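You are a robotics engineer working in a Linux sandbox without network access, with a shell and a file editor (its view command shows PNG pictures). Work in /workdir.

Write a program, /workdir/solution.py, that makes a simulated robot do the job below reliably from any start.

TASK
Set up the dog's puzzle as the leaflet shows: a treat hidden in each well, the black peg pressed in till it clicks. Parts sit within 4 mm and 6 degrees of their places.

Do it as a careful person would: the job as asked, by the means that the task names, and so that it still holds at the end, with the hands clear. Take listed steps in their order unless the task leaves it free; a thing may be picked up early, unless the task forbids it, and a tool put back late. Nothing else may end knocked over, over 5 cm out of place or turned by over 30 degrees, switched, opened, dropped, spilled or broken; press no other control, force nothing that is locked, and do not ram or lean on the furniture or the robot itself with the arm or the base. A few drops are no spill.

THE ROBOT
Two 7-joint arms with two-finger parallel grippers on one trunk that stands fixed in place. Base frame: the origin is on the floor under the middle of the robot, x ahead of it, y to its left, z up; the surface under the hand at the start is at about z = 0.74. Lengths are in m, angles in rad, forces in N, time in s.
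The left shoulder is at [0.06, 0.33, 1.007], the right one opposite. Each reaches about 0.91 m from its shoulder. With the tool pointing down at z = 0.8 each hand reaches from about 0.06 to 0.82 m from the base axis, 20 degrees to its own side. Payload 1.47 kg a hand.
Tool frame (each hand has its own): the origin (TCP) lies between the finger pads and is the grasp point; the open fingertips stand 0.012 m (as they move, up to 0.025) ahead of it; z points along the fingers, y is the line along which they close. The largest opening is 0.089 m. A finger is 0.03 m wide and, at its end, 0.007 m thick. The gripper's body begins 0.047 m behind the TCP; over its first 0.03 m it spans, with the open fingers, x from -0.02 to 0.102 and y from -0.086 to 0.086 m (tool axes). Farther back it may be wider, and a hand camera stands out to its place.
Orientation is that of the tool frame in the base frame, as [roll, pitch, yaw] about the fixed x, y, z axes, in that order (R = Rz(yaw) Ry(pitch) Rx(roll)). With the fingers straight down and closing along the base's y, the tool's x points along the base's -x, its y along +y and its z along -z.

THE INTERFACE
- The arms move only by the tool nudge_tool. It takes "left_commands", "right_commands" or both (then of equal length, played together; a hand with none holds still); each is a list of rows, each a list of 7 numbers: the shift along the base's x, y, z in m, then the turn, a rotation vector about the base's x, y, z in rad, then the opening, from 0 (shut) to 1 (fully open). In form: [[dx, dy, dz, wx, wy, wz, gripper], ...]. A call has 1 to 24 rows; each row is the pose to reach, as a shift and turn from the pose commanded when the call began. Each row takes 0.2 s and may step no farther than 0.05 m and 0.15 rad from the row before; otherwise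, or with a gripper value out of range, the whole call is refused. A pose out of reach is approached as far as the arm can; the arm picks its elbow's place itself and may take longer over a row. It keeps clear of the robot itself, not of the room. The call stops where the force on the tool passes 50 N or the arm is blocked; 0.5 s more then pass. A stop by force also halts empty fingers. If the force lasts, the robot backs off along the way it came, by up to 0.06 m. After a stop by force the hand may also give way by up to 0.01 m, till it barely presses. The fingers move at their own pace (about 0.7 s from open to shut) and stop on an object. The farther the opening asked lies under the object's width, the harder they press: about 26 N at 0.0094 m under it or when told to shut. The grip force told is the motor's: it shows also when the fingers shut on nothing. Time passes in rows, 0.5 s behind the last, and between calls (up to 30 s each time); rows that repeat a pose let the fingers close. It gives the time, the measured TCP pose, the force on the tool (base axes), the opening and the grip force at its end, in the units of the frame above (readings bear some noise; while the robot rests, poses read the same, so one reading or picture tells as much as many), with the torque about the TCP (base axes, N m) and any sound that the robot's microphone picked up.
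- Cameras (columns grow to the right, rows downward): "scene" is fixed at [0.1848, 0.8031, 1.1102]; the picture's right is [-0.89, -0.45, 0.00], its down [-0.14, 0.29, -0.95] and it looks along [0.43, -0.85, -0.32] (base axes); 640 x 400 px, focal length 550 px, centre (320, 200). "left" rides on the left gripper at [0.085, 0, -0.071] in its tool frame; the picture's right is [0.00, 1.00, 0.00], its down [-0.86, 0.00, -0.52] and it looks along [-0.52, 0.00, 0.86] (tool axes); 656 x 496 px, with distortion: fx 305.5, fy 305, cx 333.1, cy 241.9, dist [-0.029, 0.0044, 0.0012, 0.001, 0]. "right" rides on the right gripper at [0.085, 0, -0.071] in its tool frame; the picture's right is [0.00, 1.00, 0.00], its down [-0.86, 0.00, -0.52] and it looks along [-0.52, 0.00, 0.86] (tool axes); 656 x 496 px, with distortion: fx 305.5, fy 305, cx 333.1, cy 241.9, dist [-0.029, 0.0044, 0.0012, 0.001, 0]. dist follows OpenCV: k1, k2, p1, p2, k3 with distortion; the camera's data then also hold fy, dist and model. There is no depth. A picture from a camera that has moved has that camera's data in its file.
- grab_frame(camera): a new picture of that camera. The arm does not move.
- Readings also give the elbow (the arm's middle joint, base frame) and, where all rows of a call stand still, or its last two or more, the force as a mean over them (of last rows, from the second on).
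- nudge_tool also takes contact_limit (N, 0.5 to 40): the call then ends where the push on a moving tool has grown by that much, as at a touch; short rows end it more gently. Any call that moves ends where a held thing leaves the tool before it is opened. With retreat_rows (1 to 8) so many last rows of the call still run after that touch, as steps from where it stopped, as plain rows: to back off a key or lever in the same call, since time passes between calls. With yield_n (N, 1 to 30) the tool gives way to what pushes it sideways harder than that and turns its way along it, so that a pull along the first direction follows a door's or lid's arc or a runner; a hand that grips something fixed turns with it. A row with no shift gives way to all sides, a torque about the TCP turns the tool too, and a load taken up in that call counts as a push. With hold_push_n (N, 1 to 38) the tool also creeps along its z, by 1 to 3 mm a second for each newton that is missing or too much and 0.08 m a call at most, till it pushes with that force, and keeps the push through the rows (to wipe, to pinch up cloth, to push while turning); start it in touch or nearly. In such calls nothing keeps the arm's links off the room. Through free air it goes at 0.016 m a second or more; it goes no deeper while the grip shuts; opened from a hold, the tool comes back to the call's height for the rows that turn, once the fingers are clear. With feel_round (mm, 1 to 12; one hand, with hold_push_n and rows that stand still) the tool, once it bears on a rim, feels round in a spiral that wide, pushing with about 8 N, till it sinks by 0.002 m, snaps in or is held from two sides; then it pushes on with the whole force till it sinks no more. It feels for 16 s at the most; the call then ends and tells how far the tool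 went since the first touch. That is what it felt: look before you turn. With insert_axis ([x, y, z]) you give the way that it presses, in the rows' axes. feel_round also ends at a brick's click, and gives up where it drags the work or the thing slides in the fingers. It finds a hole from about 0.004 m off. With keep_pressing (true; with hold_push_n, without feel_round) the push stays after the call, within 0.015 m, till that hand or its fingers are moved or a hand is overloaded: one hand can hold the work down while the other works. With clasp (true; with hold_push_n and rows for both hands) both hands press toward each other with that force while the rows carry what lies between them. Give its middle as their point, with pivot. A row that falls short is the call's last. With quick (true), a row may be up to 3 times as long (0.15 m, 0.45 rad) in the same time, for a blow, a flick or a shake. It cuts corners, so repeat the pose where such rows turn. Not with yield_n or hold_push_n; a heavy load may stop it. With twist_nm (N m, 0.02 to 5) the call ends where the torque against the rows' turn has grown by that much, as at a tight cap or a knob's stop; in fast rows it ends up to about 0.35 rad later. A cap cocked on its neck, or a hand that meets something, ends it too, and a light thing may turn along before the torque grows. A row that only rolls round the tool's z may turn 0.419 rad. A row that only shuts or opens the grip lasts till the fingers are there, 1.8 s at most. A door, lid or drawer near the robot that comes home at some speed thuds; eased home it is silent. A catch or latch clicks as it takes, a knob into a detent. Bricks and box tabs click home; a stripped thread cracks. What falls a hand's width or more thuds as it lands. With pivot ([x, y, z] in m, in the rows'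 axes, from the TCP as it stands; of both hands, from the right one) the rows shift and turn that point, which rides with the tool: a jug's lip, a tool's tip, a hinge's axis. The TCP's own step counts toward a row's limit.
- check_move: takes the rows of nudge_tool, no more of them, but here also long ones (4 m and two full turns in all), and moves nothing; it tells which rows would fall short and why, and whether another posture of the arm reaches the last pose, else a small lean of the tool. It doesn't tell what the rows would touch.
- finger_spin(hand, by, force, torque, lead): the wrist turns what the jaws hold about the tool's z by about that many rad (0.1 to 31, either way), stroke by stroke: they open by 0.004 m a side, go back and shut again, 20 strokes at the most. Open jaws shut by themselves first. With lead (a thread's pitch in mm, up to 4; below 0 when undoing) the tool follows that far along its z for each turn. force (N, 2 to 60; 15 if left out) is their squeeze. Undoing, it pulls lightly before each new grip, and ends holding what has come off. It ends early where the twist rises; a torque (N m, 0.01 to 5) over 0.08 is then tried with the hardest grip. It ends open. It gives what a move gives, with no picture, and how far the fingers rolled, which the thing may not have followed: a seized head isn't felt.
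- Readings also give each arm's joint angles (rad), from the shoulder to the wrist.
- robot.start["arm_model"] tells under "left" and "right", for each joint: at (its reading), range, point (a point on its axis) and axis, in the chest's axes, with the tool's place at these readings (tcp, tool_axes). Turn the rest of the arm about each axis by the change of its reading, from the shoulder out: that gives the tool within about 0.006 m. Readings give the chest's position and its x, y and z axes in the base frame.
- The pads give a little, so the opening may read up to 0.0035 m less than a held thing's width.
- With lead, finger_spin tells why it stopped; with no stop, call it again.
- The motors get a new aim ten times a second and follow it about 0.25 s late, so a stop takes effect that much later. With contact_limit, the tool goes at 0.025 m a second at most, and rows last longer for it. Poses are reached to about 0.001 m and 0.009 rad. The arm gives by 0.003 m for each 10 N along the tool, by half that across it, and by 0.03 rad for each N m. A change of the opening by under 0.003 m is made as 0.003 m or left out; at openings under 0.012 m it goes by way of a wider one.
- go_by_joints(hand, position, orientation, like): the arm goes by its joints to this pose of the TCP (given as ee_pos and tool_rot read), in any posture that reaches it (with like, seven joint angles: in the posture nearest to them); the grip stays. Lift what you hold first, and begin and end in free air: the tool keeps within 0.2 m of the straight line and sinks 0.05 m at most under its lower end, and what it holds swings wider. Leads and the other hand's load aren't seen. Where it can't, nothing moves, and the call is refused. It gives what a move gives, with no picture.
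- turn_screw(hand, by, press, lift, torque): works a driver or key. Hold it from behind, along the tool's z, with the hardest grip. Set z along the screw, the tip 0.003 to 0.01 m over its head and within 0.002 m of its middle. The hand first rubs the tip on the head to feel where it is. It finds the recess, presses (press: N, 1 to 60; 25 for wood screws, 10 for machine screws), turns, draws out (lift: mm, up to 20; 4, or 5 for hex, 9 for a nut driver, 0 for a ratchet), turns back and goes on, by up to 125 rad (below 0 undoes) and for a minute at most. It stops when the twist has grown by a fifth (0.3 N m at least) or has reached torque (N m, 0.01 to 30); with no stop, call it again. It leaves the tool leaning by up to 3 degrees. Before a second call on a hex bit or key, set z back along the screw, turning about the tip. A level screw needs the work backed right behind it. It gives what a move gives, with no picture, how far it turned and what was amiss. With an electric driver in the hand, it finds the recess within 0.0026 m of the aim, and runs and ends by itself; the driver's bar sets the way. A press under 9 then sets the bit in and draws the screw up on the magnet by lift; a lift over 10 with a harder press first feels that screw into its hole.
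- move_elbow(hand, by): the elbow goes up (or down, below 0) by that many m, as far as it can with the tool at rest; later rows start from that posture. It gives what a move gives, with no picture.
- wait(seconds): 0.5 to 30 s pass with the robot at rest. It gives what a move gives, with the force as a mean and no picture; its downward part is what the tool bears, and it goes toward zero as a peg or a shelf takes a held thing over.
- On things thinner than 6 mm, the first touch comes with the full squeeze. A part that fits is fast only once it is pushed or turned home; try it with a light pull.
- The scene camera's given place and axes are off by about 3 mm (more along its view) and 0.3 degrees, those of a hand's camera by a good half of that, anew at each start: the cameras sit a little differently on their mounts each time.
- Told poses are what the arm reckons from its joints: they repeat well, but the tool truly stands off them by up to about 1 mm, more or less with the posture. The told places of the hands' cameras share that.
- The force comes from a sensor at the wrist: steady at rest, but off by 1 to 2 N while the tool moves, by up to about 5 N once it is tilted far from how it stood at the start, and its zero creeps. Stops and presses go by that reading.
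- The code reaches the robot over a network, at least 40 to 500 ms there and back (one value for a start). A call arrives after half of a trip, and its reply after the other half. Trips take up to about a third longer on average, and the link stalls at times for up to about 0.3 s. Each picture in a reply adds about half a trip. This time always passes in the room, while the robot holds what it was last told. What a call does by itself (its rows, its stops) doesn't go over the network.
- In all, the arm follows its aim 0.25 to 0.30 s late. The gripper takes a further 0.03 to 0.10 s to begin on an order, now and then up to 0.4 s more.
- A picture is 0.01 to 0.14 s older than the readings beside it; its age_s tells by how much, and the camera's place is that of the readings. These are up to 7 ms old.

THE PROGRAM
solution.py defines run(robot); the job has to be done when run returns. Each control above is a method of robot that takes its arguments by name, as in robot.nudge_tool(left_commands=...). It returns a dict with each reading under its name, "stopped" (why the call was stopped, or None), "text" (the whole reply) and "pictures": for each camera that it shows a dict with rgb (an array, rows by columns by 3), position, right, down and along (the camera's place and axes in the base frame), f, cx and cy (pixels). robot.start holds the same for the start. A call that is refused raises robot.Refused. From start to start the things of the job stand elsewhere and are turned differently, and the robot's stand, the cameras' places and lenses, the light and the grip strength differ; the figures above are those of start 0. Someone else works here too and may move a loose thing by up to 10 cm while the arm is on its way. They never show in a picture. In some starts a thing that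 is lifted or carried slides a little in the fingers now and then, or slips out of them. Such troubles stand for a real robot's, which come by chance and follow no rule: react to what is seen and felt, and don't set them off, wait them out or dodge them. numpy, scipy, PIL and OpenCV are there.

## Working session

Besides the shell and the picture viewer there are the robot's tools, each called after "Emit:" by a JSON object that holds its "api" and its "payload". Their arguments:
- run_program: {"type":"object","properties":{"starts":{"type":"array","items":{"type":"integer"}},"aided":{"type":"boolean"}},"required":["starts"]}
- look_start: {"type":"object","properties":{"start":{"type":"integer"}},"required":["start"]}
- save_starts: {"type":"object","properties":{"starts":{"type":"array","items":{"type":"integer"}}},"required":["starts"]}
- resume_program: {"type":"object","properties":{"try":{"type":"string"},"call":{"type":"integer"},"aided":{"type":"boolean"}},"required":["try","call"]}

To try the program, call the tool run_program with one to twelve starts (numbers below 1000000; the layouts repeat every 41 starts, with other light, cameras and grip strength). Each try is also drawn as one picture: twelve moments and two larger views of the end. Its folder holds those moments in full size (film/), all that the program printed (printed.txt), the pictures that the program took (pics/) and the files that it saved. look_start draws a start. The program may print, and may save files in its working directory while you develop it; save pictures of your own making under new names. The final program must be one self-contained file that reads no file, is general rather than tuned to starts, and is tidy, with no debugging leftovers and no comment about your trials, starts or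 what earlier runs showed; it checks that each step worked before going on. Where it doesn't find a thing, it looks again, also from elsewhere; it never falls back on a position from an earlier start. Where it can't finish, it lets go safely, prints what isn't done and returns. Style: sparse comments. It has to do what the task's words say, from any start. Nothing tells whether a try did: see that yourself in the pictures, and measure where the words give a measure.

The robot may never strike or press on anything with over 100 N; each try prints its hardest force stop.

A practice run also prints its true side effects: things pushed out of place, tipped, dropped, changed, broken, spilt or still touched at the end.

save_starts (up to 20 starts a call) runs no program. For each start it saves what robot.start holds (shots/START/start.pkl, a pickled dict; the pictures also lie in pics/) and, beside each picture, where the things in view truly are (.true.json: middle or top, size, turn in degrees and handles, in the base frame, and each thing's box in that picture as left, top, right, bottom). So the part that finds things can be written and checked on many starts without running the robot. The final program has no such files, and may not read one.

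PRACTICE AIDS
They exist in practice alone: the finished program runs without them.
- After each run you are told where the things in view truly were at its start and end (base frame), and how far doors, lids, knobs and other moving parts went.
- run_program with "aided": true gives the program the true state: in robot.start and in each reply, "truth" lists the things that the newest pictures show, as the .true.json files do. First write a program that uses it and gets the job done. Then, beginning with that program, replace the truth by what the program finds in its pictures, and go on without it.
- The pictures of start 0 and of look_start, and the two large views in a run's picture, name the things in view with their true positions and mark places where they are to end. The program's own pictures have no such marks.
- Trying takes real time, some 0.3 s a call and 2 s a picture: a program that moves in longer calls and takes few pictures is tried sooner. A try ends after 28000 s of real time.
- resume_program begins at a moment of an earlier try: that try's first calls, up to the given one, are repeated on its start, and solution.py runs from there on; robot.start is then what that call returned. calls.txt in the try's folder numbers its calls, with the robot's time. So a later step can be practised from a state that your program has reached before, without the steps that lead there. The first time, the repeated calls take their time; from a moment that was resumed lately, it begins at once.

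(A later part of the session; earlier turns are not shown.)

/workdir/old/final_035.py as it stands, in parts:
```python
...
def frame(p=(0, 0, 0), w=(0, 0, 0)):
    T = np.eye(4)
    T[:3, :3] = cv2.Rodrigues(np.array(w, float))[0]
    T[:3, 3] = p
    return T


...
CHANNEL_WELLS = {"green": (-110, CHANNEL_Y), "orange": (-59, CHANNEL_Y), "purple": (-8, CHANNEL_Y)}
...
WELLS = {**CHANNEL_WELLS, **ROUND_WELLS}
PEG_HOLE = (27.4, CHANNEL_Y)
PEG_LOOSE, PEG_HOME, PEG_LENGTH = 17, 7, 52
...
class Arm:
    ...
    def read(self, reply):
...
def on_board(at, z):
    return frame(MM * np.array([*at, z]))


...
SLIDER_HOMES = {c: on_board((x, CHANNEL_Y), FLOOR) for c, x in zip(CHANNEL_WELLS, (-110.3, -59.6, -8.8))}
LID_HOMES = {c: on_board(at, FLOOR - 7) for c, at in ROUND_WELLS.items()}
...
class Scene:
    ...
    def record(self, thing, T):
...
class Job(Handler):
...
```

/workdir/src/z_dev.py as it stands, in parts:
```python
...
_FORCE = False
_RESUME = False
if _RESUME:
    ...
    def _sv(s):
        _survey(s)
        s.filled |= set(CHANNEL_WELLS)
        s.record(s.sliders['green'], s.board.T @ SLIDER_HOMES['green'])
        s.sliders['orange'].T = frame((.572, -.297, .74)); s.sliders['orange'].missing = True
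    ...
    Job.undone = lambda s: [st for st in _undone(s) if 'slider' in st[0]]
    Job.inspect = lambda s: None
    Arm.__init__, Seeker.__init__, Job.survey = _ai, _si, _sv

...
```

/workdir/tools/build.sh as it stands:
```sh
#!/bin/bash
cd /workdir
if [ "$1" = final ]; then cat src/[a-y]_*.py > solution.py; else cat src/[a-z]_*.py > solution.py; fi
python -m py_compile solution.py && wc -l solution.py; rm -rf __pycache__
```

```bash
cd /workdir; cat src/f_scene.py src/d_arm.py
```

```text
# ---------------------------------------------------------------- what is where

SURE = {"treat": 0.4, "slider": 0.45, "lid": 0.5, "peg": 0.3, "block": 0.5}
# How far a thing may shift and turn in the fingers, along and about the tool's axes.
PLAY = {"slider": (0.003, 0.001, 0.003, 0.03, 0.04, 0.03), "lid": (0.003, 0.001, 0.003, 0.03, 0.04, 0.03),
        "peg": (0.0015, 0.0007, 0.0015, 0.02, 0.015, 0.02)}


def new_treat():
    return Thing("treat", "treat", "brown")


def in_channel(pose):
    """Whether a slider at this pose on the board lies in the channel, which then sets its height and turn."""
    x, y, z = pose[:3, 3] / MM
    square = lean(pose) < 0.1 and abs(wrap(heading(pose[:3, 0]), PI)) < 0.2
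    return z < FLOOR + 6 and (abs(y - CHANNEL_Y) < 12 if x < 65 else square and abs(y - CHANNEL_Y) < 6)


class Scene:
    def __init__(self):
        self.board = Thing("board", "board", "timber")
        self.leaflet = Thing("leaflet", "leaflet", "paper")
        self.block = Thing("peg block", "block", "brown")
        self.peg = Thing("peg", "peg", "black")
        self.sliders = {c: Thing(c + " slider", "slider", c) for c in CHANNEL_WELLS}
        self.lids = {c: Thing(c + " lid", "lid", c) for c in ROUND_WELLS}
        self.parts = [*self.sliders.values(), *self.lids.values(), self.peg]
        self.treats, self.dish = [], []
        self.riding = {}        # what lies on the board, with its pose there

    def things(self, *but):
        every = [self.board, self.leaflet, self.block, *self.parts, *self.treats]
        return [thing for thing in every if thing.T is not None and thing not in but]

    def heights(self, *but):
        return Heights(self.things(*but))

    def solids(self, *but):
        return [piece for thing in self.things(*but) for piece in thing.solid()]

    def look(self, arm):
        view = arm.look()
        if self.board.T is not None:
            view.wood = view.mask(self.board.solid())
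        return view

    def point(self, at, z):
        return apply(self.board.T, MM * np.array([*at, z]))

    def over_board(self, p):
        return (abs(apply(inverse(self.board.T), p)[:2]) < BOARD_HALF).all()

    def lookalikes(self, thing):
        """The pieces of other things that have this one's colour."""
        if thing.kind == "lid":
            return [apply(self.board.T, piece) for piece in ring_pieces(ROUND_WELLS[thing.colour])]
        return self.solids(thing, self.leaflet, *self.parts) if thing.kind == "treat" else []

    def isolate(self, thing, view, T):
        """The picture without the things that may hide part of this one or be taken for it."""
        eye, middle = view.T[:3, 3], apply(T, thing.middle)
        pieces = [piece for piece in self.solids(thing, self.board, self.leaflet)
                  if norm(piece.mean(0) - eye) < norm(middle - eye)]
        if self.over_board(middle) and lean(T) < 0.1 and T[2, 3] < TABLE_Z + (FLOOR + 4) * MM:
            pieces += [apply(self.board.T, rail) for rail in RAILS]
        at, seen_from = apply(inverse(self.board.T), [middle, eye])[:, :2]
        beyond = abs(at) > BOARD_HALF
        if beyond.any() and (seen_from * np.sign(at) < BOARD_HALF)[beyond].all():       # seen across the board
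            pieces += self.board.solid()
        return view.without(pieces + self.lookalikes(thing))

    def record(self, thing, T):
        thing.T, thing.missing = T, False
        self.riding.pop(thing, None)
        if self.over_board(thing.centre):
            pose = inverse(self.board.T) @ T
            if thing.kind == "slider" and in_channel(pose):
                pose = on_board((pose[0, 3] / MM, CHANNEL_Y), FLOOR)
            self.riding[thing], thing.T = pose, self.board.T @ pose

    def set_board(self, T):
        self.board.T = T
        for thing, pose in self.riding.items():
            thing.T = T @ pose

    def track_board(self, view):
        view = view.without(self.solids(self.board, self.leaflet))
        spread = (0.004, 0.004, 0.0007, 0.001, 0.001, 0.02)
        T = fit(self.board, levelled(self.board.T), [view], spread, (10, 6, 3, 3))[0]
        moved = norm(T[:2, 3] - self.board.T[:2, 3]) > 0.002
        self.board.missing = support(self.board, T, view) < (0.42 if moved else 0.25)
        if not self.board.missing:
            self.set_board(T)
        return not self.board.missing

    def seek_board(self, view):
        score, T = spot_board(view)
        if score > 0.6:
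            self.set_board(T)
        return score > 0.6 and self.track_board(view)

    def check_board(self, view):
        if not self.track_board(view):
            raise Trouble("the board is not where it was")

    def note(self, view, but=None):
        """Records the loose things that the picture shows on the table."""
        table = view.without(self.solids(self.block, *self.parts, *self.treats))
        for thing in self.parts + [self.block]:
            if thing in self.riding or thing is but:
                continue
            for score, T in spot(thing, table)[:1]:
                moved = thing.T is not None and 0.01 < norm(apply(T, thing.middle) - thing.centre) < 0.13
                if score > thing.score or (moved and score > SURE[thing.kind] + 0.15):
                    thing.score, thing.T = score, T
        table = view.without(self.solids(*self.treats))
        for treat in [treat for treat in self.treats if treat is not but and treat not in self.riding]:
            if in_sight(treat, treat.T, table) == 1 and overlap(treat, treat.T, [table]) < 0.1:
                self.treats.remove(treat)
        for score, T in spot(new_treat(), table):
            same = [treat for treat in self.treats if norm(treat.T[:2, 3] - T[:2, 3]) < 0.018]
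            if not same and score > 0.5:
                same = [new_treat()]
                self.treats += same
            if same and score > same[0].score:
                same[0].score, same[0].T = score, T

    def note_stray(self, views):
        """Records a treat on the board, where only its shape and height tell it from the wood."""
        ground, best = Heights([self.board, *self.riding]), (0.1, None)
        others = self.solids(self.board, *self.parts)
        browns = [cv2.blur(view.colour("brown") * ~view.without(others).hidden, (11, 11)) for view in views]
        for level in (FLOOR, 39, 46):
            top = self.board.T @ on_board((0, 0), level + TREAT_HEIGHT)
            scores, yaws, (places, *_) = zip(*(squares(view, top, (152, 97)) for view in views))
            P = apply(top, places)
            scores = np.array(scores) * [v.sample(brown, v.project(P)) > 0.7 for v, brown in zip(views, browns)]
            borne = abs(np.maximum(ground.under(P) - TABLE_Z, FLOOR * MM) - level * MM) < 0.004
            off_wells = norm(places[..., None, :2] - MM * np.array([*WELLS.values()])).min(-1) > 0.014
            agreed = np.sort(scores, 0)[-2] * borne * off_wells
            i, j = np.unravel_index(agreed.argmax(), agreed.shape)
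            if agreed[i, j] > best[0]:
                yaw = yaws[scores[:, i, j].argmax()][i, j]
                best = (agreed[i, j], top @ frame(places[i, j] - TREAT_HEIGHT * MM * UP, UP * yaw))
        if best[1] is not None:
            self.treats.append(new_treat())
            self.record(self.treats[-1], best[1])

    def holds_treat(self, view, colour):
        plane = self.board.T @ on_board(WELLS[colour], WELL_FLOOR + TREAT_HEIGHT)
        scores, _, places = squares(view, plane, (7, 7))
        return scores[norm(places) < 0.0072].max() > 0.19

    def lid_shows(self, view, lid):
        """Whether the lid's colour fills its place and nothing but its ring around that."""
        solid, at = lid.solid(self.board.T @ LID_HOMES[lid.colour]), ROUND_WELLS[lid.colour]
        shown = ~view.without(self.solids(lid, self.board, self.leaflet)).hidden
        inside = view.mask(solid) & shown
        ring, around = (apply(self.board.T, lathe((r, FLOOR), at=at)) for r in (34, 50))
        beside = view.mask([around]) & ~view.mask(solid + [ring], 4) & shown
        colour = view.colour(lid.colour)
        return colour[inside].sum() - 3 * colour[beside].sum() > 0.6 * inside.sum() > 100

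    def sight(self, thing, view):
        """Measures a thing that should show in the picture; tells whether it does."""
        if thing.kind == "treat" and thing in self.riding:
            top = frame(UP * TREAT_HEIGHT * MM)
            scores, yaws, places = squares(view, thing.T @ top, (8, 8))
            k = np.unravel_index(scores.argmax(), scores.shape)
            seen, T = scores[k] > 0.1, thing.T @ frame(places[k], UP * yaws[k])
        else:
            about = frame(thing.centre)
            turn = 0 if thing in self.riding else {"slider": PI / 2, "peg": PI, "treat": PI / 4}.get(thing.kind, 0)
            starts = [about @ frame(w=UP * by) @ inverse(about) @ thing.T for by in {0, turn}]
            views, unmoved = [self.isolate(thing, view, thing.T)], (0, None)
            if thing.kind == "peg":     # its shadow may pass for its outline
                starts = [frame(by * np.cross(UP, T[:3, 2])) @ T for T in starts for by in (0, -0.004, 0.004)]
                unmoved = best_fit(thing, [thing.T], views, FLAT, (4, 3, 3))
            score, T = best_fit(thing, starts, views, FLAT, (12, 8, 5, 3, 3))
            if unmoved[0] > max(score - 0.08, SURE[thing.kind]):
                score, T = unmoved
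            seen = score > SURE[thing.kind]
        if seen:
            self.record(thing, T)
        thing.missing = not seen
        return seen

    def measure(self, thing, near, views):
        """Measures a thing that lies near a point, however it is turned; tells whether it is there."""
        starts = carve(thing, [view.without(self.lookalikes(thing)) for view in views], near)
        middle, reaches = apply(starts[0], thing.middle), (16, 12, 8, 5, 3, 3)
        below = frame((*middle[:2], Heights([self.board]).under(middle)))
        clear = [self.isolate(thing, view, starts[0]) for view in views]
        under_lips = [self.isolate(thing, view, below) for view in views] if thing.kind == "slider" else clear
        score, level = best_fit(thing, [below] + [below @ T for T in resting_poses(thing)], under_lips, LEVEL, reaches)
        better, askew = best_fit(thing, starts + [level], clear, LOOSE, reaches[1:])
        on_bare_table = apply(askew, thing.points)[:, 2].min() < TABLE_Z + 0.002 and score > 0.6
        score, T = (better, askew) if better > score + (0.25 if on_bare_table else 0.08) else (score, level)
        if thing.kind == "treat":       # a cube, so any face may be its top
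            turns = Rotation.create_group("O").as_rotvec()
            T = min((T @ frame(thing.middle, w) @ frame(-thing.middle) for w in turns), key=lean)
        if score > SURE[thing.kind]:
            self.record(thing, T)
            thing.score = 1.0
        return score > SURE[thing.kind]

    def sight_load(self, arm, view):
        """Measures how the held thing sits in the fingers."""
        thing = arm.load
        if thing.kind not in PLAY:
            return
        about = view.tool @ frame(grip_point(thing, arm.held))
        looks, turns, others = thing, [(0, 0, 0)], self.lookalikes(thing)
        if thing.kind == "peg":         # it mirrors the wood's colour, and a knob in shadow is as dark
            looks = Thing("peg", "peg", "dark")
            others = [piece for part in self.sliders.values() if part in self.riding for piece in part.solid()[1:]]
            turns += [(0, by, 0) for by in (-0.65, -0.5, -0.35, 0.35, 0.5, 0.65)]
            turns += [np.cross((0, by, 0), arm.held[:3, 2]) for by in (-0.24, -0.12, 0.12, 0.24)]
        view, rest = view.without(others), inverse(about) @ view.tool @ arm.held
        fits = [fit(looks, about @ frame(w=turn) @ rest, [view], PLAY[thing.kind], (14, 10, 6, 4, 3, 2), about)
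                for turn in turns]
        best = np.argmax([share + 0.2 * (k == 0) for k, (_, share) in enumerate(fits)])
        T, share = fits[best]
        if share > 0.45:
            arm.held = inverse(view.tool) @ T
        thing.T = arm.tool @ arm.held
        if best:
            raise Trouble("the %s has turned in the fingers" % thing.name)

    def offset(self, thing, home):
        """A thing's shift from a pose on the board, in the board's axes."""
        return (inverse(self.board.T @ home) @ thing.T)[:3, 3]

# ---------------------------------------------------------------- room to move

GRIPPER_BODY = np.vstack([grid((-24, 24), (-50, 50), (-45, -45), (3, 5, 1)),
                          grid((-55, -55), (-25, 25), (-116, -72), (1, 3, 3)),
                          grid((72, 108), (-20, 20), (-95, -57), (3, 3, 2)),
                          lathe((40, -135), (45, -190), (50, -240), sides=10)])


def hand_points(opening):
    """Points on the fingers' ends, and on the bulk of the hand behind them."""
    w, t = opening / 2 / MM, fingertip(opening) / MM
    tips = np.vstack([grid((-15, 15), (w, w + 7), (t, t), (7, 3, 1)),
                      grid((-15, 15), (w, w + 7), (t - 30, t - 5), (2, 2, 6)),
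                      grid((-10, 10), (w + 14, w + 14), (t - 35, t - 7), (3, 1, 4))])
    links = np.vstack([grid((-15, 15), (w + 18, w + 18), (t - 43, t - 43), (2, 1, 1)),
                       grid((-7, 7), (w + 42, w + 42), (t - 58, t - 58), (2, 1, 1))])
    return np.vstack([tips, tips * (1, -1, 1)]), np.vstack([links, links * (1, -1, 1), GRIPPER_BODY])


class Heights:
    """Height maps of everything on the table: true to size, and with a safety margin."""
    CELL, ORIGIN, SIZE = 0.0015, np.array([-0.3, -0.95]), (1000, 1270)

    def __init__(self, things):
        self.fine = np.full(self.SIZE, TABLE_Z, np.float32)
        pieces, self.to_leaflet = [], frame((-9, 0, 0))
        for thing in things:
            if thing.kind == "leaflet":
                self.to_leaflet = inverse(thing.T)
                pieces += [apply(thing.T, box((0.5 * s - 8, 190), (-216, 216), (0, 0.87 * s + 9)))
                           for s in range(0, 301, 10)]
            else:
                pieces += thing.solid()
        pieces += [box((1070, 1300), (-1000, 1000), (0, 3000)), box((-300, 1300), (-1000, -720), (0, 3000))]
        for piece in sorted(pieces, key=lambda P: P[:, 2].max()):
            corners = np.round((piece[:, 1::-1] - self.ORIGIN[::-1]) / self.CELL * 8).astype(np.int32)
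            cv2.fillConvexPoly(self.fine, cv2.convexHull(corners), float(piece[:, 2].max()), cv2.LINE_8, 3)
        self.wide = cv2.dilate(self.fine, cv2.getStructuringElement(cv2.MORPH_ELLIPSE, (15, 15)))

    def under(self, P, wide=False):
        i = np.clip(np.round((P[..., :2] - self.ORIGIN) / self.CELL).astype(int), 0, np.array(self.SIZE) - 1)
        return (self.wide if wide else self.fine)[i[..., 0], i[..., 1]]

    def gap(self, P, wide=False):
        return (P[..., 2] - self.under(P, wide)).min(-1)

    def berth(self, P):
        """How far the points keep from the leaflet, which a light touch would topple."""
        x, y, z = np.moveaxis(apply(self.to_leaflet, P), -1, 0)
        return norm(np.maximum(np.stack([0.5 * z - 0.87 * x, abs(y) - 0.21, z - 0.261], -1), 0)).min(-1)


def line(a, b, count):
    """Poses from just after a up to b, for whole batches: (n, count, 6)."""
    a, b = np.broadcast_arrays(np.atleast_2d(a), np.atleast_2d(b))
    return a[:, None] + (b - a)[:, None] * (np.arange(1, count + 1) / count)[:, None]


CROSSING = range(2, 20)     # a path's poses between its rise and its descent


def raised(pose, by):
    return pose + np.multiply.outer(by, (0, 0, 1, 0, 0, 0))


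# ---------------------------------------------------------------- one arm

class Arm:
    def __init__(self, robot, side):
        self.robot, self.side = robot, side
        model, chest = robot.start["arm_model"][side], np.array(robot.start["chest position"])
        self.zero, self.range = np.array(model["at"]), np.array(model["range"])
        self.points, self.tcp = np.array(model["point"]) + chest, np.array(model["tcp"]) + chest
        self.axes = np.array(model["axis"]) / norm(np.array(model["axis"]))[:, None]
        self.tool_axes = np.array(model["tool_axes"]).T
        self.skew = np.cross(np.eye(3), self.axes[:, None])
        self.shoulder = self.points[0]
        self.mount, self.grey, self.other = np.zeros(6), None, None
        self.widest = robot.start[side + "_opening"]
        self.width = self.widest
        self.read(robot.start)
        self.aim, self.parked_q = self.tool, self.q
        self.load, self.held = None, None

    def read(self, reply):
        self.reply = reply
        self.tool = frame(reply[self.side + "_ee_pos"])
        self.tool[:3, :3] = Rotation.from_euler("xyz", reply[self.side + "_tool_rot"]).as_matrix()
        self.q = np.array(reply[self.side + "_joint angles"])
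        self.opening = reply[self.side + "_opening"]
        usual = heading(self.tool[:3, 3] - self.shoulder) + self.q[6] * np.sign(self.axes[6, 2])
        yaw = usual + wrap(heading(self.tool[:3, 1]) + PI / 2 - usual)
        self.pose = np.r_[self.tool[:3, 3], yaw, np.arctan2(self.tool[2, 0], -self.tool[2, 2]),
                          -np.arcsin(self.tool[2, 1])]

    def unwound(self, poses):
        """The same poses, with the yaw at which the wrist is least wound up."""
        poses = np.array(poses, float)
        outward = heading(poses[..., :3] - self.shoulder)
        poses[..., 3] = outward + wrap(poses[..., 3] - outward)
        return poses

    def kinematics(self, q):
        R, t = np.tile(np.eye(3), (len(q), 1, 1)), np.zeros((len(q), 3))
        points, axes = [], []
        for angle, point, axis, K in zip((q - self.zero).T, self.points, self.axes, self.skew):
            points.append(R @ point + t)
            axes.append(R @ axis)
            R = R @ (np.eye(3) + np.sin(angle)[:, None, None] * K + (1 - np.cos(angle))[:, None, None] * (K @ K))
            t = points[-1] - R @ point
        return R @ self.tcp + t, R @ self.tool_axes, np.stack(points, 1), np.stack(axes, 1)

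    def solve(self, q, poses, rounds=2, level=0.0):
        """Least joint motion to the poses, as the robot does it; level draws the elbow upright."""
        goal = tool_axes(poses)
        for _ in range(rounds):
            p, R, points, axes = self.kinematics(q)
            miss = np.c_[poses[:, :3] - p, np.cross(R, goal, axis=1).sum(2) / 2]
            J = np.concatenate([np.cross(axes, p[:, None] - points), axes], 2)
            pull = np.zeros_like(q)
            pull[:, 2] = -level * q[:, 2]
            wanted = (miss - (pull[:, None] @ J)[:, 0])[..., None]
            step = J @ np.linalg.solve(J.transpose(0, 2, 1) @ J + 1e-5 * np.eye(6), wanted)
            q = q + np.clip(pull + step[..., 0], -0.5, 0.5)
        return q

    def skeleton(self, q):
        p, _, points, _ = self.kinematics(q)
        elbow, wrist, flange = points[:, 3], points[:, 4], points[:, 6]
        return np.stack([elbow, (2 * elbow + wrist) / 3, (elbow + 2 * wrist) / 3, wrist,
                         (wrist + flange) / 2, flange, (flange + p) / 2, p], 1)

    def rehearse(self, q, paths, heights, opening, loads):
        """Cost of each path (infinite where it can't be done) and its last joints; loads are points on the tool."""
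        q = np.array(np.broadcast_to(q, (len(paths), 7)))
        cost, strain = np.zeros(len(paths)), np.zeros(len(paths))
        tips, bulk = hand_points(opening)
        neighbour = self.other.skeleton(self.other.parked_q[None])[0]

        def margins(q):
            return np.c_[q[:, 5] - 0.2, q[:, 3] - 0.56, 2.98 - q[:, 3],
                         np.minimum(q - self.range[:, 0], self.range[:, 1] - q)[:, [0, 1, 2, 4, 6]] - 0.1]

        least = np.minimum(margins(q) - 0.03, 0)
        for k in range(paths.shape[1]):
            live = np.flatnonzero(np.isfinite(cost))
            if not len(live):
                break
            poses, before = paths[live, k], q[live]
            q[live] = now = self.solve(before, poses)
            bones, axes = self.skeleton(now), tool_axes(poses).transpose(0, 2, 1)
            fine, coarse, load = (poses[:, None, :3] + points @ axes for points in (tips, bulk, loads[live]))
            room = margins(now)
            ok = ((room > least[live]).all(1) & (norm(bones[:, -1] - poses[:, :3]) < 0.003)
                  & (heights.gap(fine) > 0.0008) & (heights.gap(coarse, True) > 0.008)
                  & (heights.gap(bones[:, :4], True) > 0.08) & (heights.berth(bones[:, :6]) > 0.075)
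                  & (norm(bones[:, :, None] - neighbour).min((1, 2)) > 0.2))
            berth = heights.berth(np.concatenate([fine, coarse, load], 1))
            cost[live] += (1 if k in CROSSING else 0.2) * (0.014 / np.maximum(berth, 0.008)) ** 3
            if k in CROSSING:
                ok &= (berth > 0.008) & (heights.gap(load) > 0.005)
            tight = np.maximum(1 - room / (0.3, 0.3, 0.2, 0.3, 0.3, 0.3, 0.3, 0.6), 0).sum(1)
            tight += 0.5 * (heights.gap(fine, True) < 0) + 0.5 * (heights.gap(coarse, True) < 0.02)
            strain[live] = np.maximum(strain[live], tight)
            cost[live] += np.where(ok, 0.1 * abs(now - before) @ (1, 1, 2, 1, 2, 1, 1), np.inf)
        return cost + strain, q

    def nudge(self, tools, **options):
        turn = self.aim[:3, :3].T
        rows = [[*(T[:3, 3] - self.aim[:3, 3]), *Rotation.from_matrix(T[:3, :3] @ turn).as_rotvec(),
                 self.width / self.widest] for T in tools]
        reply = self.robot.nudge_tool(**{self.side + "_commands": np.array(rows).tolist()}, **options)
        self.read(reply)
        self.other.read(reply)
        slack = inverse(tools[-1]) @ self.tool
        turned = Rotation.from_matrix(slack[:3, :3]).as_rotvec()
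        arrived = not reply["stopped"] and norm(slack[:3, 3]) < 0.004 and norm(turned) < 0.03
        self.aim = tools[-1] @ frame(0.3 * slack[:3, 3], 0.3 * turned) if arrived else self.tool
        return arrived

    def follow(self, path, step=0.03, **options):
        """Moves through the poses; tells whether the tool got to the last."""
        path = np.vstack([self.pose, path])
        legs = np.diff(path, axis=0)
        along = np.r_[0, np.cumsum(np.maximum(norm(legs[:, :3]) / step, norm(legs[:, 3:]) / 0.125) + 1e-9)]
        marks = np.linspace(0, along[-1], int(np.ceil(along[-1])) + 1)[1:]
        tools = [tool_frame(pose) for pose in np.stack([np.interp(marks, along, column) for column in path.T], 1)]
        tools.append(tools[-1])
        chunks = np.array_split(np.array(tools), -(-len(tools) // 24))
        return all(self.nudge(chunk, **options) for chunk in chunks)

    def move(self, path, step=0.03, **options):
        if not self.follow(path, step, **options):
            raise Trouble("the %s hand was held up" % self.side)

    def rise(self, by):
        """Goes straight up, slowly at first."""
        self.follow([raised(self.pose, by)], 0.012)

    def grip(self, width):
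        self.width = min(width, self.widest)
        self.nudge([self.aim] * 2)

    def push(self, force, rows, **options):
        """Bears straight down for a while; tells whether that made a sound."""
        self.nudge([self.aim] * rows, hold_push_n=force, insert_axis=[0, 0, -1], **options)
        self.aim = self.tool
        return bool(self.reply.get("heard"))

    def tip_height(self):
        return apply(self.tool, hand_points(0)[0])[:, 2].min()

    def look(self, reply=None):
        picture = (reply or self.robot.grab_frame(camera=self.side))["pictures"][self.side]
        view = View(picture, self.tool, self.opening, self.mount, self.grey)
        self.grey = view.grey
        return view

    def swing_to(self, pose):
        """Goes by the joints to the pose, with the elbow upright; a wide swing is made only well above the table."""
        outward, sense = heading(pose[:3] - self.shoulder), np.sign(self.axes[0, 2])
        seed = np.array([[sense * outward, 0.2, 0, 1.8, 0, 1.14, sense * (outward - pose[3])]])
        like = self.solve(seed, pose[None], 30, 0.3)[0]
        sound = (abs(like) < (2, 1.9, 0.3, 3, 2, 3, 2.9)).all() and like[5] > 0.3
        if sound and (min(pose[2], self.pose[2]) > TABLE_Z + 0.22 or abs(like - self.q).max() < 1.0):
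            angles = Rotation.from_matrix(tool_axes(pose)).as_euler("xyz")
            try:
                self.read(self.robot.go_by_joints(hand=self.side, position=pose[:3].tolist(),
                                                  orientation=angles.tolist(), like=like.tolist()))
                self.aim = self.tool
            except self.robot.Refused:
                pass
```

```bash
cd /workdir; ls runs | tail -20; ls runs/035_start4100; sed -n 250,285p runs/035_start4100/calls.txt | cut -c1-200; cat runs/035_start4100/printed.txt | tail -30
```

```text
034_start301
034_start302
034_start303
034_start304
034_start305
034_start306
034_start307
034_start35
035_start4100
035_start4101
035_start4102
035_start4103
035_start4104
035_start4105
035_start4106
035_start4107
035_start4108
035_start4109
035_start4110
035_start4111
calls.txt
film
film.png
pics
printed.txt
solution.py
250 530.8 s nudge_tool
251 533.0 s nudge_tool
252 533.3 s grab_frame
253 539.1 s nudge_tool
254 539.3 s grab_frame
255 541.1 s nudge_tool
256 543.3 s nudge_tool
257 544.7 s nudge_tool
258 547.2 s nudge_tool
259 550.3 s nudge_tool
260 551.5 s nudge_tool
261 553.1 s nudge_tool
262 553.4 s grab_frame
263 555.4 s nudge_tool
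264 555.6 s grab_frame
265 558.0 s nudge_tool
266 558.3 s grab_frame
267 560.6 s nudge_tool
268 560.9 s grab_frame
269 581.3 s nudge_tool
270 583.5 s nudge_tool
271 586.5 s nudge_tool
272 588.3 s nudge_tool
273 590.7 s nudge_tool
274 592.5 s nudge_tool
275 592.8 s grab_frame
276 595.7 s nudge_tool
277 596.0 s grab_frame
278 598.3 s nudge_tool
279 598.6 s grab_frame
280 601.7 s nudge_tool
281 602.0 s grab_frame
282 622.1 s nudge_tool
283 624.3 s nudge_tool
284 627.0 s nudge_tool
285 628.8 s nudge_tool
Trying again: the red lid slipped out of the fingers
Trying again: there is no way to bring the red lid
Trying again: there is no way to bring the red lid
Trying again: the left hand was held up
Trying again: the left hand was held up
Trying again: the left hand was held up
Trying again: there is no way to bring the red lid
Trying again: there is no way to bring the red lid
Stopped: too many setbacks
Not done: red lid
```

```bash
cd /workdir; python - <<'E'
s=open('src/z_dev.py').read()
old=s[s.index("        s.filled |= set(CHANNEL_WELLS)"):s.index("    Job.inspect = lambda s: None")]
new='''        s.filled |= set(WELLS); s.treats = []
        for c in s.sliders: s.record(s.sliders[c], s.board.T @ SLIDER_HOMES[c])
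        s.record(s.peg, s.board.T @ on_board(PEG_HOLE, PEG_HOME)); s.locked = True
        for c in ('blue', 'yellow'):
            s.record(s.lids[c], s.board.T @ LID_HOMES[c]); s.covered.add(s.lids[c])
        s.lids['red'].T = frame((.80, .08, .74)); s.lids['red'].missing = True
'''
s=s.replace(old,new).replace("_RESUME = False","_RESUME = True").replace("    Job.inspect = lambda s: None\n","")
open('src/z_dev.py','w').write(s)
E
sed -n 108,135p src/z_dev.py; tools/build.sh; cp old/final_035.py /tmp/fallback.py; ls runs/035_start4100/pics | tail -40 | head -30
```

```text
    want = BY_ENDS
    if _FORCE and thing.kind == 'peg' and not arms and not _forced and int(J.robot.start['pictures']['scene']['rgb'].sum()) % 2:
        if thing.grip is not want: return (np.inf, None, None, None)
        _forced.append(1); print('FORCED', want)
    return _plan(J, thing, places, arms)
Job.plan = _fp
_FORCE = False
_RESUME = True
if _RESUME:
    _init, _ainit, _survey = Seeker.__init__, Arm.__init__, Job.survey
    def _ai(s, robot, side):
        _ainit(s, robot, side); s.widest = 0.0888
    def _si(s, robot):
        _p('keys', list(robot.start), list(robot.start.get('pictures', {})))
        robot.start = dict(robot.start)
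        robot.start['pictures'] = {c: robot.r.grab_frame(camera=c)['pictures'][c] for c in ('left', 'right', 'scene')}
        _init(s, robot)
        for a in s.arms: a.grey = None
    def _sv(s):
        _survey(s)
        s.filled |= set(WELLS); s.treats = []
        for c in s.sliders: s.record(s.sliders[c], s.board.T @ SLIDER_HOMES[c])
        s.record(s.peg, s.board.T @ on_board(PEG_HOLE, PEG_HOME)); s.locked = True
        for c in ('blue', 'yellow'):
            s.record(s.lids[c], s.board.T @ LID_HOMES[c]); s.covered.add(s.lids[c])
        s.lids['red'].T = frame((.80, .08, .74)); s.lids['red'].missing = True
    Arm.__init__, Seeker.__init__, Job.survey = _ai, _si, _sv

2038 solution.py
336_left.json
336_left.png
338_left.json
338_left.png
340_left.json
340_left.png
342_left.json
342_left.png
348_left.json
348_left.png
350_left.json
350_left.png
352_left.json
352_left.png
354_left.json
354_left.png
360_left.json
360_left.png
362_left.json
362_left.png
364_left.json
364_left.png
366_left.json
366_left.png
371_left.json
371_left.png
374_left.json
374_left.png
376_left.json
376_left.png
```

Emit:
{"api": "resume_program", "payload": {"try": "035_start4100", "call": 261, "aided": true}}

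```text
start 4100: the program ran to its end; ended at 928 s after 143 calls; force stops 0; side effects: none; picture: runs/036_start4100/film.png
truly, at the start (base frame, m): puzzle board middle [0.549, -0.071, 0.763], turned 94.0 degrees; dog treat middle [0.597, 0.268, 0.752], turned -93.0 degrees; dog treat middle [0.606, 0.224, 0.752], turned -86.0 degrees; dog treat middle [0.615, 0.18, 0.752], turned -79.0 degrees; dog treat middle [0.642, 0.278, 0.752], turned -72.0 degrees; dog treat middle [0.651, 0.234, 0.752], turned -65.0 degrees; dog treat middle [0.66, 0.189, 0.752], turned -58.0 degrees; blue lid middle [0.527, 0.372, 0.759], turned 87.0 degrees; red lid middle [0.87, 0.225, 0.759], turned 50.0 degrees; yellow lid middle [0.447, 0.288, 0.759], turned -166.0 degrees; orange slider middle [0.604, -0.293, 0.757], turned -94.0 degrees; purple slider middle [0.747, -0.179, 0.757], turned 176.0 degrees; green slider middle [0.42, -0.401, 0.757], turned 81.0 degrees; locking peg middle [0.56, -0.482, 0.75], turned -106.0 degrees; treat dish middle [0.628, 0.229, 0.746], turned -78.0 degrees; peg block middle [0.707, -0.323, 0.749], turned -90.0 degrees
truly, at the end (base frame, m): puzzle board middle [0.547, -0.072, 0.763], turned 94.0 degrees; blue lid middle [0.592, 0.026, 0.784], turned 55.0 degrees; red lid middle [0.603, -0.163, 0.784], turned 154.0 degrees; yellow lid middle [0.598, -0.069, 0.784], turned 179.0 degrees; orange slider middle [0.507, -0.133, 0.789], turned -86.0 degrees; purple slider middle [0.504, -0.083, 0.789], turned 94.0 degrees; green slider middle [0.51, -0.185, 0.789], turned 94.0 degrees; locking peg middle [0.5, -0.047, 0.773], turned 115.0 degrees; treat dish middle [0.628, 0.229, 0.746], turned -78.0 degrees;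 peg block middle [0.707, -0.323, 0.749], turned -90.0 degrees
#49 Trying again: there is no way to bring the red lid
#63 Trying again: there is no way to bring the red lid
#140 The puzzle is set up.
#140 real 881 cpu 100
```

```bash
cd /workdir; ls runs/036_start4100; cut -c1-260 runs/036_start4100/log.txt | sed -n 40,200p
```

```text
calls.txt
film
film.png
log.txt
looks.pkl
pics
printed.txt
solution.py
#34 LOOK 14 right view_of<survey
#35 t634 r park<view_of  [ 359.9 -460.9 1000.2] F [0.4, 0.0, -0.3] op 88.8/0  
#36 t637 l view_of<survey  [ 366.6  388.5 1001.1] F [0.6, 1.2, -0.5] op 88.8/0  
#37 LOOK 15 left view_of<survey
#38 t639 l park<view_of  [360.3 459.9 999.9] F [0.0, 0.0, 0.1] op 88.8/0  
#39 t642 r view_of<survey  [ 557.  -505.  1001.4] F [0.3, 0.8, 0.1] op 88.8/0  
#40 LOOK 16 right view_of<survey
    survey 0.00 board [547.63 -71.55 763.05] yaw 94.1 lean 0.0 | err [-1.37 -0.55  0.05] yaw 94.0 tilt 0
      0.00 leaflet [910.   -48.79 870.5 ] yaw 2.0 lean 0.0
      0.92 peg block [ 706.56 -323.86  748.35] yaw 0.4 lean 0.0 | err [-0.44 -0.86 -0.65] yaw -90.0 tilt 0
      0.78 red lid [815.22  22.65 759.59] yaw 5.9 lean 0.0 | err [-2.78 -2.35  1.59] yaw -155.0 tilt 122
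    seated False red lid [800.   80.  759.5] yaw 0.0 lean 0.0 | err [-18.   55.    1.5] yaw -155.0 tilt 122
#41 t648 r park<view_of  [ 359.9 -460.2  999.9] F [0.2, 0.1, -0.1] op 88.8/0  
#42 t652 l view_of<locate  [755.3  94.8 901.9] F [0.2, 0.5, 0.1] op 88.8/0  
#43 LOOK 17 left view_of<locate
    lid_shows False None
#44 t655 l view_of<examine  [780.1  66.1 853.2] F [-0.5, -0.3, 0.1] op 88.8/0  
#45 LOOK 18 left view_of<examine
#46 t658 l view_of<examine  [766.7  46.6 853.4] F [-0.1, 0.3, -0.2] op 88.8/0  
#47 LOOK 19 left view_of<examine
#48 t660 l view_of<examine  [763.1  22.  853.5] F [0.5, 0.7, -0.2] op 88.8/0  
#49 LOOK 20 left view_of<examine
    examine True [0.90] red lid [817.11  25.21 754.35] yaw -157.2 lean 123.0 | err [-0.89  0.21 -3.65] yaw -155.0 tilt 122
    plan None red lid cost inf None
    stages [0.51 0.51 0.51 0.51 0.51 0.51 0.51 0.51 0.51 0.51 0.51 0.51]
    plan None red lid cost inf None
Trying again: there is no way to bring the red lid
    seated False red lid [817.11  25.21 754.35] yaw -157.2 lean 123.0 | err [-0.89  0.21 -3.65] yaw -155.0 tilt 122
#50 t676 l view_of<locate  [770.3  19.7 901.7] F [0.1, 0.6, -0.5] op 88.8/0  
#51 LOOK 21 left view_of<locate
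    lid_shows False None
#52 t679 l view_of<examine  [781.9  65.4 853.2] F [-0.7, 0.0, -0.3] op 88.8/0  
#53 LOOK 22 left view_of<examine
#54 t682 l view_of<examine  [768.2  47.  854.2] F [-0.2, 0.6, 0.0] op 88.8/0  
#55 LOOK 23 left view_of<examine
#56 t684 l view_of<examine  [764.7  22.3 853.2] F [0.1, 0.8, -0.6] op 88.8/0  
#57 LOOK 24 left view_of<examine
    examine True [0.90] red lid [817.14  25.16 754.15] yaw -34.4 lean 123.1 | err [-0.86  0.16 -3.85] yaw -155.0 tilt 122
    plan None red lid cost inf None
    stages [0.51 0.51 0.51 0.51 0.51 0.51 0.51 0.51 0.51 0.51 0.51 0.51]
    plan None red lid cost inf None
#58 t704 l tug<dislodge  [795.3  30.2 819.8] F [0.4, 0.9, -0.2] op 65.6/0  
#59 t707 l tug<dislodge {'contact_limit': 3} [795.8  29.3 770.1] F [0.2, 0.7, -0.5] op 65.6/0  
#60 t709 l grip<tug  [798.6  28.6 782.4] F [-2.7, 3.2, 10.6] op 20.0/26  
#61 t713 l tug<dislodge {'contact_limit': 6} [733.5  54.  776.9] F [2.5, -0.1, 4.4] op 13.2/26  
#62 t715 l grip<tug  [733.2  53.9 776.8] F [0.2, 0.7, -0.5] op 66.0/0  
#63 t718 l rise<tug  [730.1  56.  851.7] F [0.3, 0.8, -0.5] op 66.0/0  
Trying again: there is no way to bring the red lid
    seated False red lid [817.14  25.16 754.15] yaw -34.4 lean 123.1 | err [62.14 -4.84 -3.85] yaw 155.0 tilt 121
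#64 t719 l view_of<locate  [770.7  19.8 900.7] F [0.2, 0.9, -0.2] op 88.8/0  
#65 LOOK 25 left view_of<locate
    lid_shows False None
#66 t724 l view_of<examine  [745.6  81.4 853.3] F [-0.7, -0.4, 0.3] op 88.8/0  [-0.01  0.98  0.48  1.06 -0.03  0.99 -1.16]
#67 LOOK 26 left view_of<examine
#68 t727 l view_of<examine  [709.6  52.7 853.6] F [-0.2, 0.2, -0.2] op 88.8/0  
#69 LOOK 27 left view_of<examine
#70 t730 l view_of<examine  [713.9   7.8 853.4] F [0.4, 0.9, -0.3] op 88.8/0  
#71 LOOK 28 left view_of<examine
    examine True [0.96] red lid [754.43  30.19 754.3 ] yaw -28.1 lean 121.9 | err [-0.57  0.19 -3.7 ] yaw 155.0 tilt 121
    plan None red lid cost inf None
    stages [0.73 0.73 0.73 0.73 0.73 0.73 0.73 0.73 0.73 0.73 0.73 0.73]
    plan right red lid cost 6.01 [ 0.75  0.04  0.77 -1.61 -0.5   0.14]
#72 t752 l park<take  [360.4 460.3 999.1] F [0.1, 0.0, -0.1] op 88.8/0  [ 0.38 -0.66 -0.64  2.4  -0.38  1.31 -0.04]
#73 t754 l swing_to<park {'hand': 'left'} [360.4 460.5 998.7] F [-0.3, 0.2, 0.3] op 88.8/0  [-0.41 -0.51  0.    2.43 -0.    1.22 -0.41]
#74 t758 r take<bring  [752.   40.  824.1] F [1.1, 0.1, 0.5] op 70.0/0  
#75 LOOK 29 right take<bring
    sight True [0.76] red lid [754.74  31.83 755.52] yaw -28.3 lean 121.9 | err [-0.26  1.83 -2.48] yaw 155.0 tilt 121
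#76 t760 r take<bring  [752.6  42.4 796. ] F [1.3, 0.6, 0.6] op 70.0/0  
#77 t762 r take<bring {'contact_limit': 4} [753.   42.1 773.9] F [1.0, 0.5, 0.5] op 70.0/0  
#78 t764 r grip<take  [752.8  42.1 773.5] F [1.0, 0.5, 0.4] op 51.6/26  
#79 t766 r bring<cover {'contact_limit': 8} [752.8  42.2 803.4] F [1.0, 0.5, 0.3] op 51.6/26  
#80 t772 r hover<set_down  [ 542.4 -334.7  809.3] F [0.9, 0.5, 0.0] op 51.6/26  
#81 LOOK 30 right hover<set_down
    sight_load (0.87) grip [7.13 0.61 8.74] axis [1.   0.01 0.04] red lid [ 547.29 -344.75  793.42] yaw 7.7 lean 119.1 | err [-1.71  0.25 -0.58] yaw -169.0 tilt 120
#82 t774 r set_down<bring  [ 543.  -334.8  782.7] F [0.8, 0.5, -0.4] op 51.6/26  
#83 t776 r set_down<bring {'contact_limit': 4} [ 543.6 -334.8  774.3] F [0.7, 0.4, -0.4] op 51.6/26  
#84 t777 r grip<release  [ 543.6 -334.9  774.3] F [0.7, 0.4, -0.2] op 59.2/0  
#85 t779 r rise<release  [ 543.6 -334.9  834.5] F [0.9, 0.6, -0.4] op 59.2/0  
#86 t784 r view_of<locate  [ 506.8 -365.7  901.8] F [0.6, 0.6, 0.6] op 88.8/0  
#87 LOOK 31 right view_of<locate
    lid_shows False None
#88 t789 r view_of<examine  [ 549.3 -366.   861.5] F [0.2, 0.4, 0.2] op 88.8/0  
#89 LOOK 32 right view_of<examine
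#90 t793 r view_of<examine  [ 516.4 -343.3  861. ] F [0.4, 0.3, 0.5] op 88.8/0  
#91 LOOK 33 right view_of<examine
#92 t797 r view_of<examine  [ 551.5 -321.3  861.7] F [-0.3, 0.2, -0.3] op 88.8/0  
#93 LOOK 34 right view_of<examine
    examine True [0.80] red lid [ 546.4  -347.75  757.23] yaw 43.0 lean 121.5 | err [-0.6  -0.75 -0.77] yaw -172.0 tilt 121
    plan None red lid cost inf None
    stages [0.63 0.63 0.63 0.63 0.63 0.63 0.63 0.63 0.63 0.63 0.63 0.63]
    plan right red lid cost 5.06 [ 0.54 -0.34  0.78  2.19  0.93  0.  ]
#94 t823 r take<bring  [ 543.8 -343.   824.5] F [0.9, 0.6, 0.0] op 70.0/0  [-0.63  0.88  0.48  1.42  0.23  1.63 -2.43]
#95 LOOK 35 right take<bring
    sight True [0.95] red lid [ 546.73 -348.44  756.19] yaw 42.4 lean 121.5 | err [-0.27 -1.44 -1.81] yaw -172.0 tilt 121
#96 t825 r take<bring  [ 543.6 -344.7  796.2] F [1.0, 0.2, -0.1] op 70.0/0  [-0.62  0.92  0.47  1.42  0.22  1.58 -2.45]
#97 t828 r take<bring {'contact_limit': 4} [ 543.8 -344.6  774.4] F [0.9, 0.5, -0.3] op 70.0/0  [-0.62  0.96  0.46  1.42  0.21  1.55 -2.47]
#98 t830 r grip<take  [ 543.8 -344.7  774.3] F [0.9, 0.5, -0.2] op 50.4/26  [-0.62  0.96  0.46  1.42  0.21  1.55 -2.47]
#99 t832 r bring<cover {'contact_limit': 8} [ 543.7 -344.5  803.9] F [1.0, 0.3, -0.6] op 50.4/26  [-0.63  0.91  0.48  1.43  0.23  1.59 -2.45]
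#100 t838 r hover<set_down  [ 542.1 -328.   803.7] F [0.1, 0.2, 0.0] op 50.4/26  
#101 LOOK 36 right hover<set_down
    sight_load (1.00) grip [-30.17   0.32   1.87] axis [-0.93 -0.01 -0.37] red lid [ 526.13 -337.81  801.19] yaw -68.3 lean 54.8 | err [-0.87 -1.81  0.19] yaw 148.0 tilt 55
#102 t840 r set_down<bring  [ 542.  -328.2  778.2] F [-0.4, 0.1, -0.5] op 50.4/25  
#103 t842 r set_down<bring {'contact_limit': 4} [ 542.1 -328.2  769.9] F [-0.1, 0.1, -0.3] op 50.4/26  
#104 t843 r grip<release  [ 542.1 -328.3  769.9] F [0.0, 0.0, -0.2] op 56.8/0  
#105 t846 r rise<release  [ 542.7 -328.8  830.2] F [-0.2, 0.0, -0.6] op 56.8/0  
#106 t848 r view_of<locate  [ 484.2 -360.5  901.3] F [0.5, 0.2, 0.4] op 88.8/0  
#107 LOOK 37 right view_of<locate
    lid_shows False None
#108 t853 r view_of<examine  [ 558.5 -345.   862.5] F [0.1, 0.4, 0.2] op 88.8/0  
#109 LOOK 38 right view_of<examine
#110 t857 r view_of<examine  [ 524.9 -322.8  861.1] F [0.1, 0.2, 0.3] op 88.8/0  [-0.44  0.03  0.46  2.41 -0.03  0.5   0.03]
#111 t859 r swing_to<view_of {'hand': 'right'} [ 524.7 -322.8  861.3] F [0.1, 0.1, 0.2] op 88.8/0  [-0.44  0.03  0.46  2.41 -0.03  0.5   0.03]
#112 LOOK 39 right view_of<examine
#113 t863 r view_of<examine  [ 558.6 -300.1  861.7] F [-0.3, 0.1, 0.0] op 88.8/0  [-0.31  0.34  0.51  1.96 -0.45  1.04 -0.87]
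#114 t864 r swing_to<view_of {'hand': 'right'} [ 558.8 -300.4  862.3] F [-0.2, 0.2, -0.1] op 88.8/0  [ 0.14  0.3   0.01  1.97 -0.28  1.   -0.99]
#115 LOOK 40 right view_of<examine
    examine True [0.86] red lid [ 552.31 -321.89  759.45] yaw -4.9 lean 0.0 | err [-0.69 -0.89  0.45] yaw 164.0 tilt 0
    plan right red lid cost 0.53 [ 0.55 -0.32  0.79  1.31  0.    0.  ]
#116 t870 r take<bring  [ 551.9 -322.4  835.5] F [0.0, 0.4, 0.0] op 43.6/0  
#117 LOOK 41 right take<bring
    sight True [0.98] red lid [ 552.12 -323.24  758.18] yaw -5.0 lean 0.0 | err [-0.88 -2.24 -0.82] yaw 164.0 tilt 0
#118 t872 r take<bring  [ 551.4 -322.6  806.2] F [0.3, 0.1, 0.3] op 43.6/0  
#119 t874 r take<bring {'contact_limit': 4} [ 552.1 -323.5  785.1] F [-0.2, 0.1, 0.0] op 43.6/0  
#120 t876 r grip<take  [ 552.1 -323.5  785.2] F [0.0, 0.3, 0.2] op 20.8/26  
#121 t878 r bring<cover {'contact_limit': 8} [ 552.4 -323.4  815.1] F [-0.2, 0.1, -0.3] op 20.8/26  
#122 t881 r hover<set_down  [ 604.1 -162.4  844.7] F [0.1, -0.3, -0.2] op 20.8/26  
#123 LOOK 42 right hover<set_down
    sight_load (0.98) grip [ 0.52 -0.3  12.64] axis [ 0.02  0.01 -1.  ] red lid [ 603.95 -161.81  818.56] yaw -20.0 lean 0.7 | err [-1.05 -1.81 -0.44] yaw 149.0 tilt 1
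    track_board (0.95) {0.97} board [548.11 -72.2  763.06] yaw 94.1 lean 0.0 | err [-0.89 -1.2   0.06] yaw 94.0 tilt 0
#124 t883 r set_down<bring  [ 604.2 -164.6  821.4] F [0.0, -0.2, -0.4] op 20.8/26  
#125 t885 r set_down<bring {'contact_limit': 4} [ 604.  -164.9  813.9] F [-0.1, -0.4, -0.3] op 20.8/26 {'stopped': 'stopped in row 7 (right hand): the force on the tool changed by as much as was asked'} [ 0.2   0.5   0.1   1.83 -0.06  0.8  -0.72]
#126 t887 r grip<set_down  [ 604.2 -164.9  814.1] F [-0.2, -0.6, -0.6] op 20.8/26  
#127 t904 r set_down<bring {'hold_push_n': 8, 'insert_axis': [0, 0, -1], 'feel_round': 4} [ 601.2 -165.8  806.4] F [9.1, 3.1, 8.5] op 20.4/26 {'the right tool went since the first touch': [-0.0036, -0.0014, -0.0035]} [ 0.19  0.5   0.11  1.87 -0.05  0.74 -0.71]
#128 t906 r set_down<bring  [ 598.8 -166.9  806.6] F [8.9, 2.2, 2.6] op 20.4/26  
#129 t907 r grip<set_down  [ 598.8 -166.9  806.6] F [8.7, 2.2, 2.7] op 20.4/26  
#130 t909 r grip<release  [ 598.9 -166.8  806.6] F [0.5, 0.3, -0.1] op 28.1/0  
#131 t911 r rise<release  [ 594.  -167.9  861.8] F [-0.2, 0.2, -0.2] op 28.1/0  
#132 LOOK 43 right cover<next_step
    track_board (0.95) {0.86} board [546.7  -72.62 763.09] yaw 93.6 lean 0.0 | err [-0.3  -0.62  0.09] yaw 94.0 tilt 0
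    lid_shows True red lid [ 602.52 -164.33  784.56] yaw 93.6 lean 0.0 | err [-0.48 -1.33  0.56] yaw 154.0 tilt 0
#133 t914 r park<view_of  [ 359.8 -460.3  999.8] F [0.1, 0.3, -0.2] op 28.1/0  
#134 t918 l view_of<inspect  [565.5  65.6 886.4] F [-0.4, -0.4, 0.0] op 88.8/0  
#135 LOOK 44 left view_of<inspect
    track_board (0.85) {0.83} board [546.84 -72.28 763.02] yaw 93.6 lean 0.0 | err [-0.16 -0.28  0.02] yaw 94.0 tilt 0
    lid_shows True blue lid [590.85  25.65 784.52] yaw 93.6 lean 0.0 | err [-1.15 -0.35  0.52] yaw 55.0 tilt 0
#136 t921 l view_of<inspect  [576.1 -25.7 886.1] F [-0.5, -0.4, 0.0] op 88.8/0  
#137 LOOK 45 left view_of<inspect
    track_board (0.90) {0.88} board [546.63 -72.35 762.96] yaw 93.6 lean 0.0 | err [-0.37 -0.35 -0.04] yaw 94.0 tilt 0
    lid_shows True yellow lid [596.54 -69.25 784.46] yaw 93.6 lean 0.0 | err [-1.46 -0.25  0.46] yaw 179.0 tilt 0
#138 t923 l view_of<inspect  [ 586.5 -118.8  886. ] F [-0.4, -0.6, 0.5] op 88.8/0  
#139 LOOK 46 left view_of<inspect
    track_board (0.94) {0.90} board [546.41 -72.1  763.31] yaw 93.6 lean 0.0 | err [-0.59 -0.1   0.31] yaw 94.0 tilt 0
    lid_shows True red lid [ 602.3  -163.76  784.81] yaw 93.6 lean 0.0 | err [-0.7  -0.76  0.81] yaw 154.0 tilt 0
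#140 t928 l park<run  [ 359.6  459.8 1000.3] F [0.1, 0.1, -0.1] op 88.8/0  
The puzzle is set up.
real 881 cpu 100
```

View /workdir/runs/036_start4100/film.png

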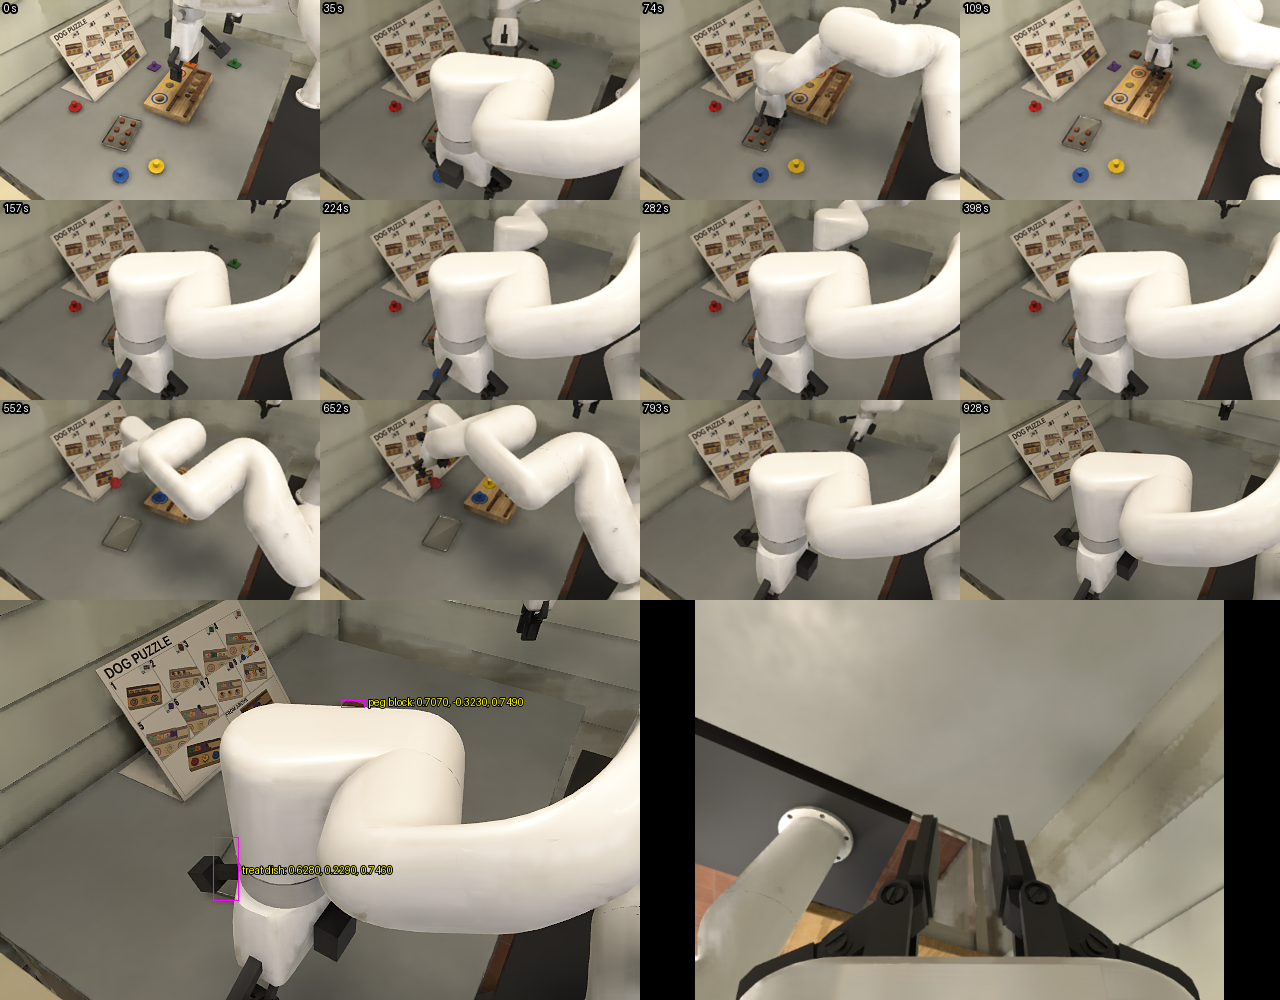

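```bash
cd /workdir; cp -r src old/src12; sed -i 's/^_RESUME = True/_RESUME = False/; s/^_DROP = None and .*/_DROP = ({"treat":.04,"slider":.22,"lid":.35,"peg":.5},3,(.1,.95))/' src/z_dev.py; grep -n '^_DROP\|^_RESUME\|^_FORCE\|^_LIDTEST' src/z_dev.py; tools/build.sh
```

```text
11:_DROP = ({"treat":.04,"slider":.22,"lid":.35,"peg":.5},3,(.1,.95))
114:_FORCE = False
115:_RESUME = False
136:_LIDTEST = False
2038 solution.py
```

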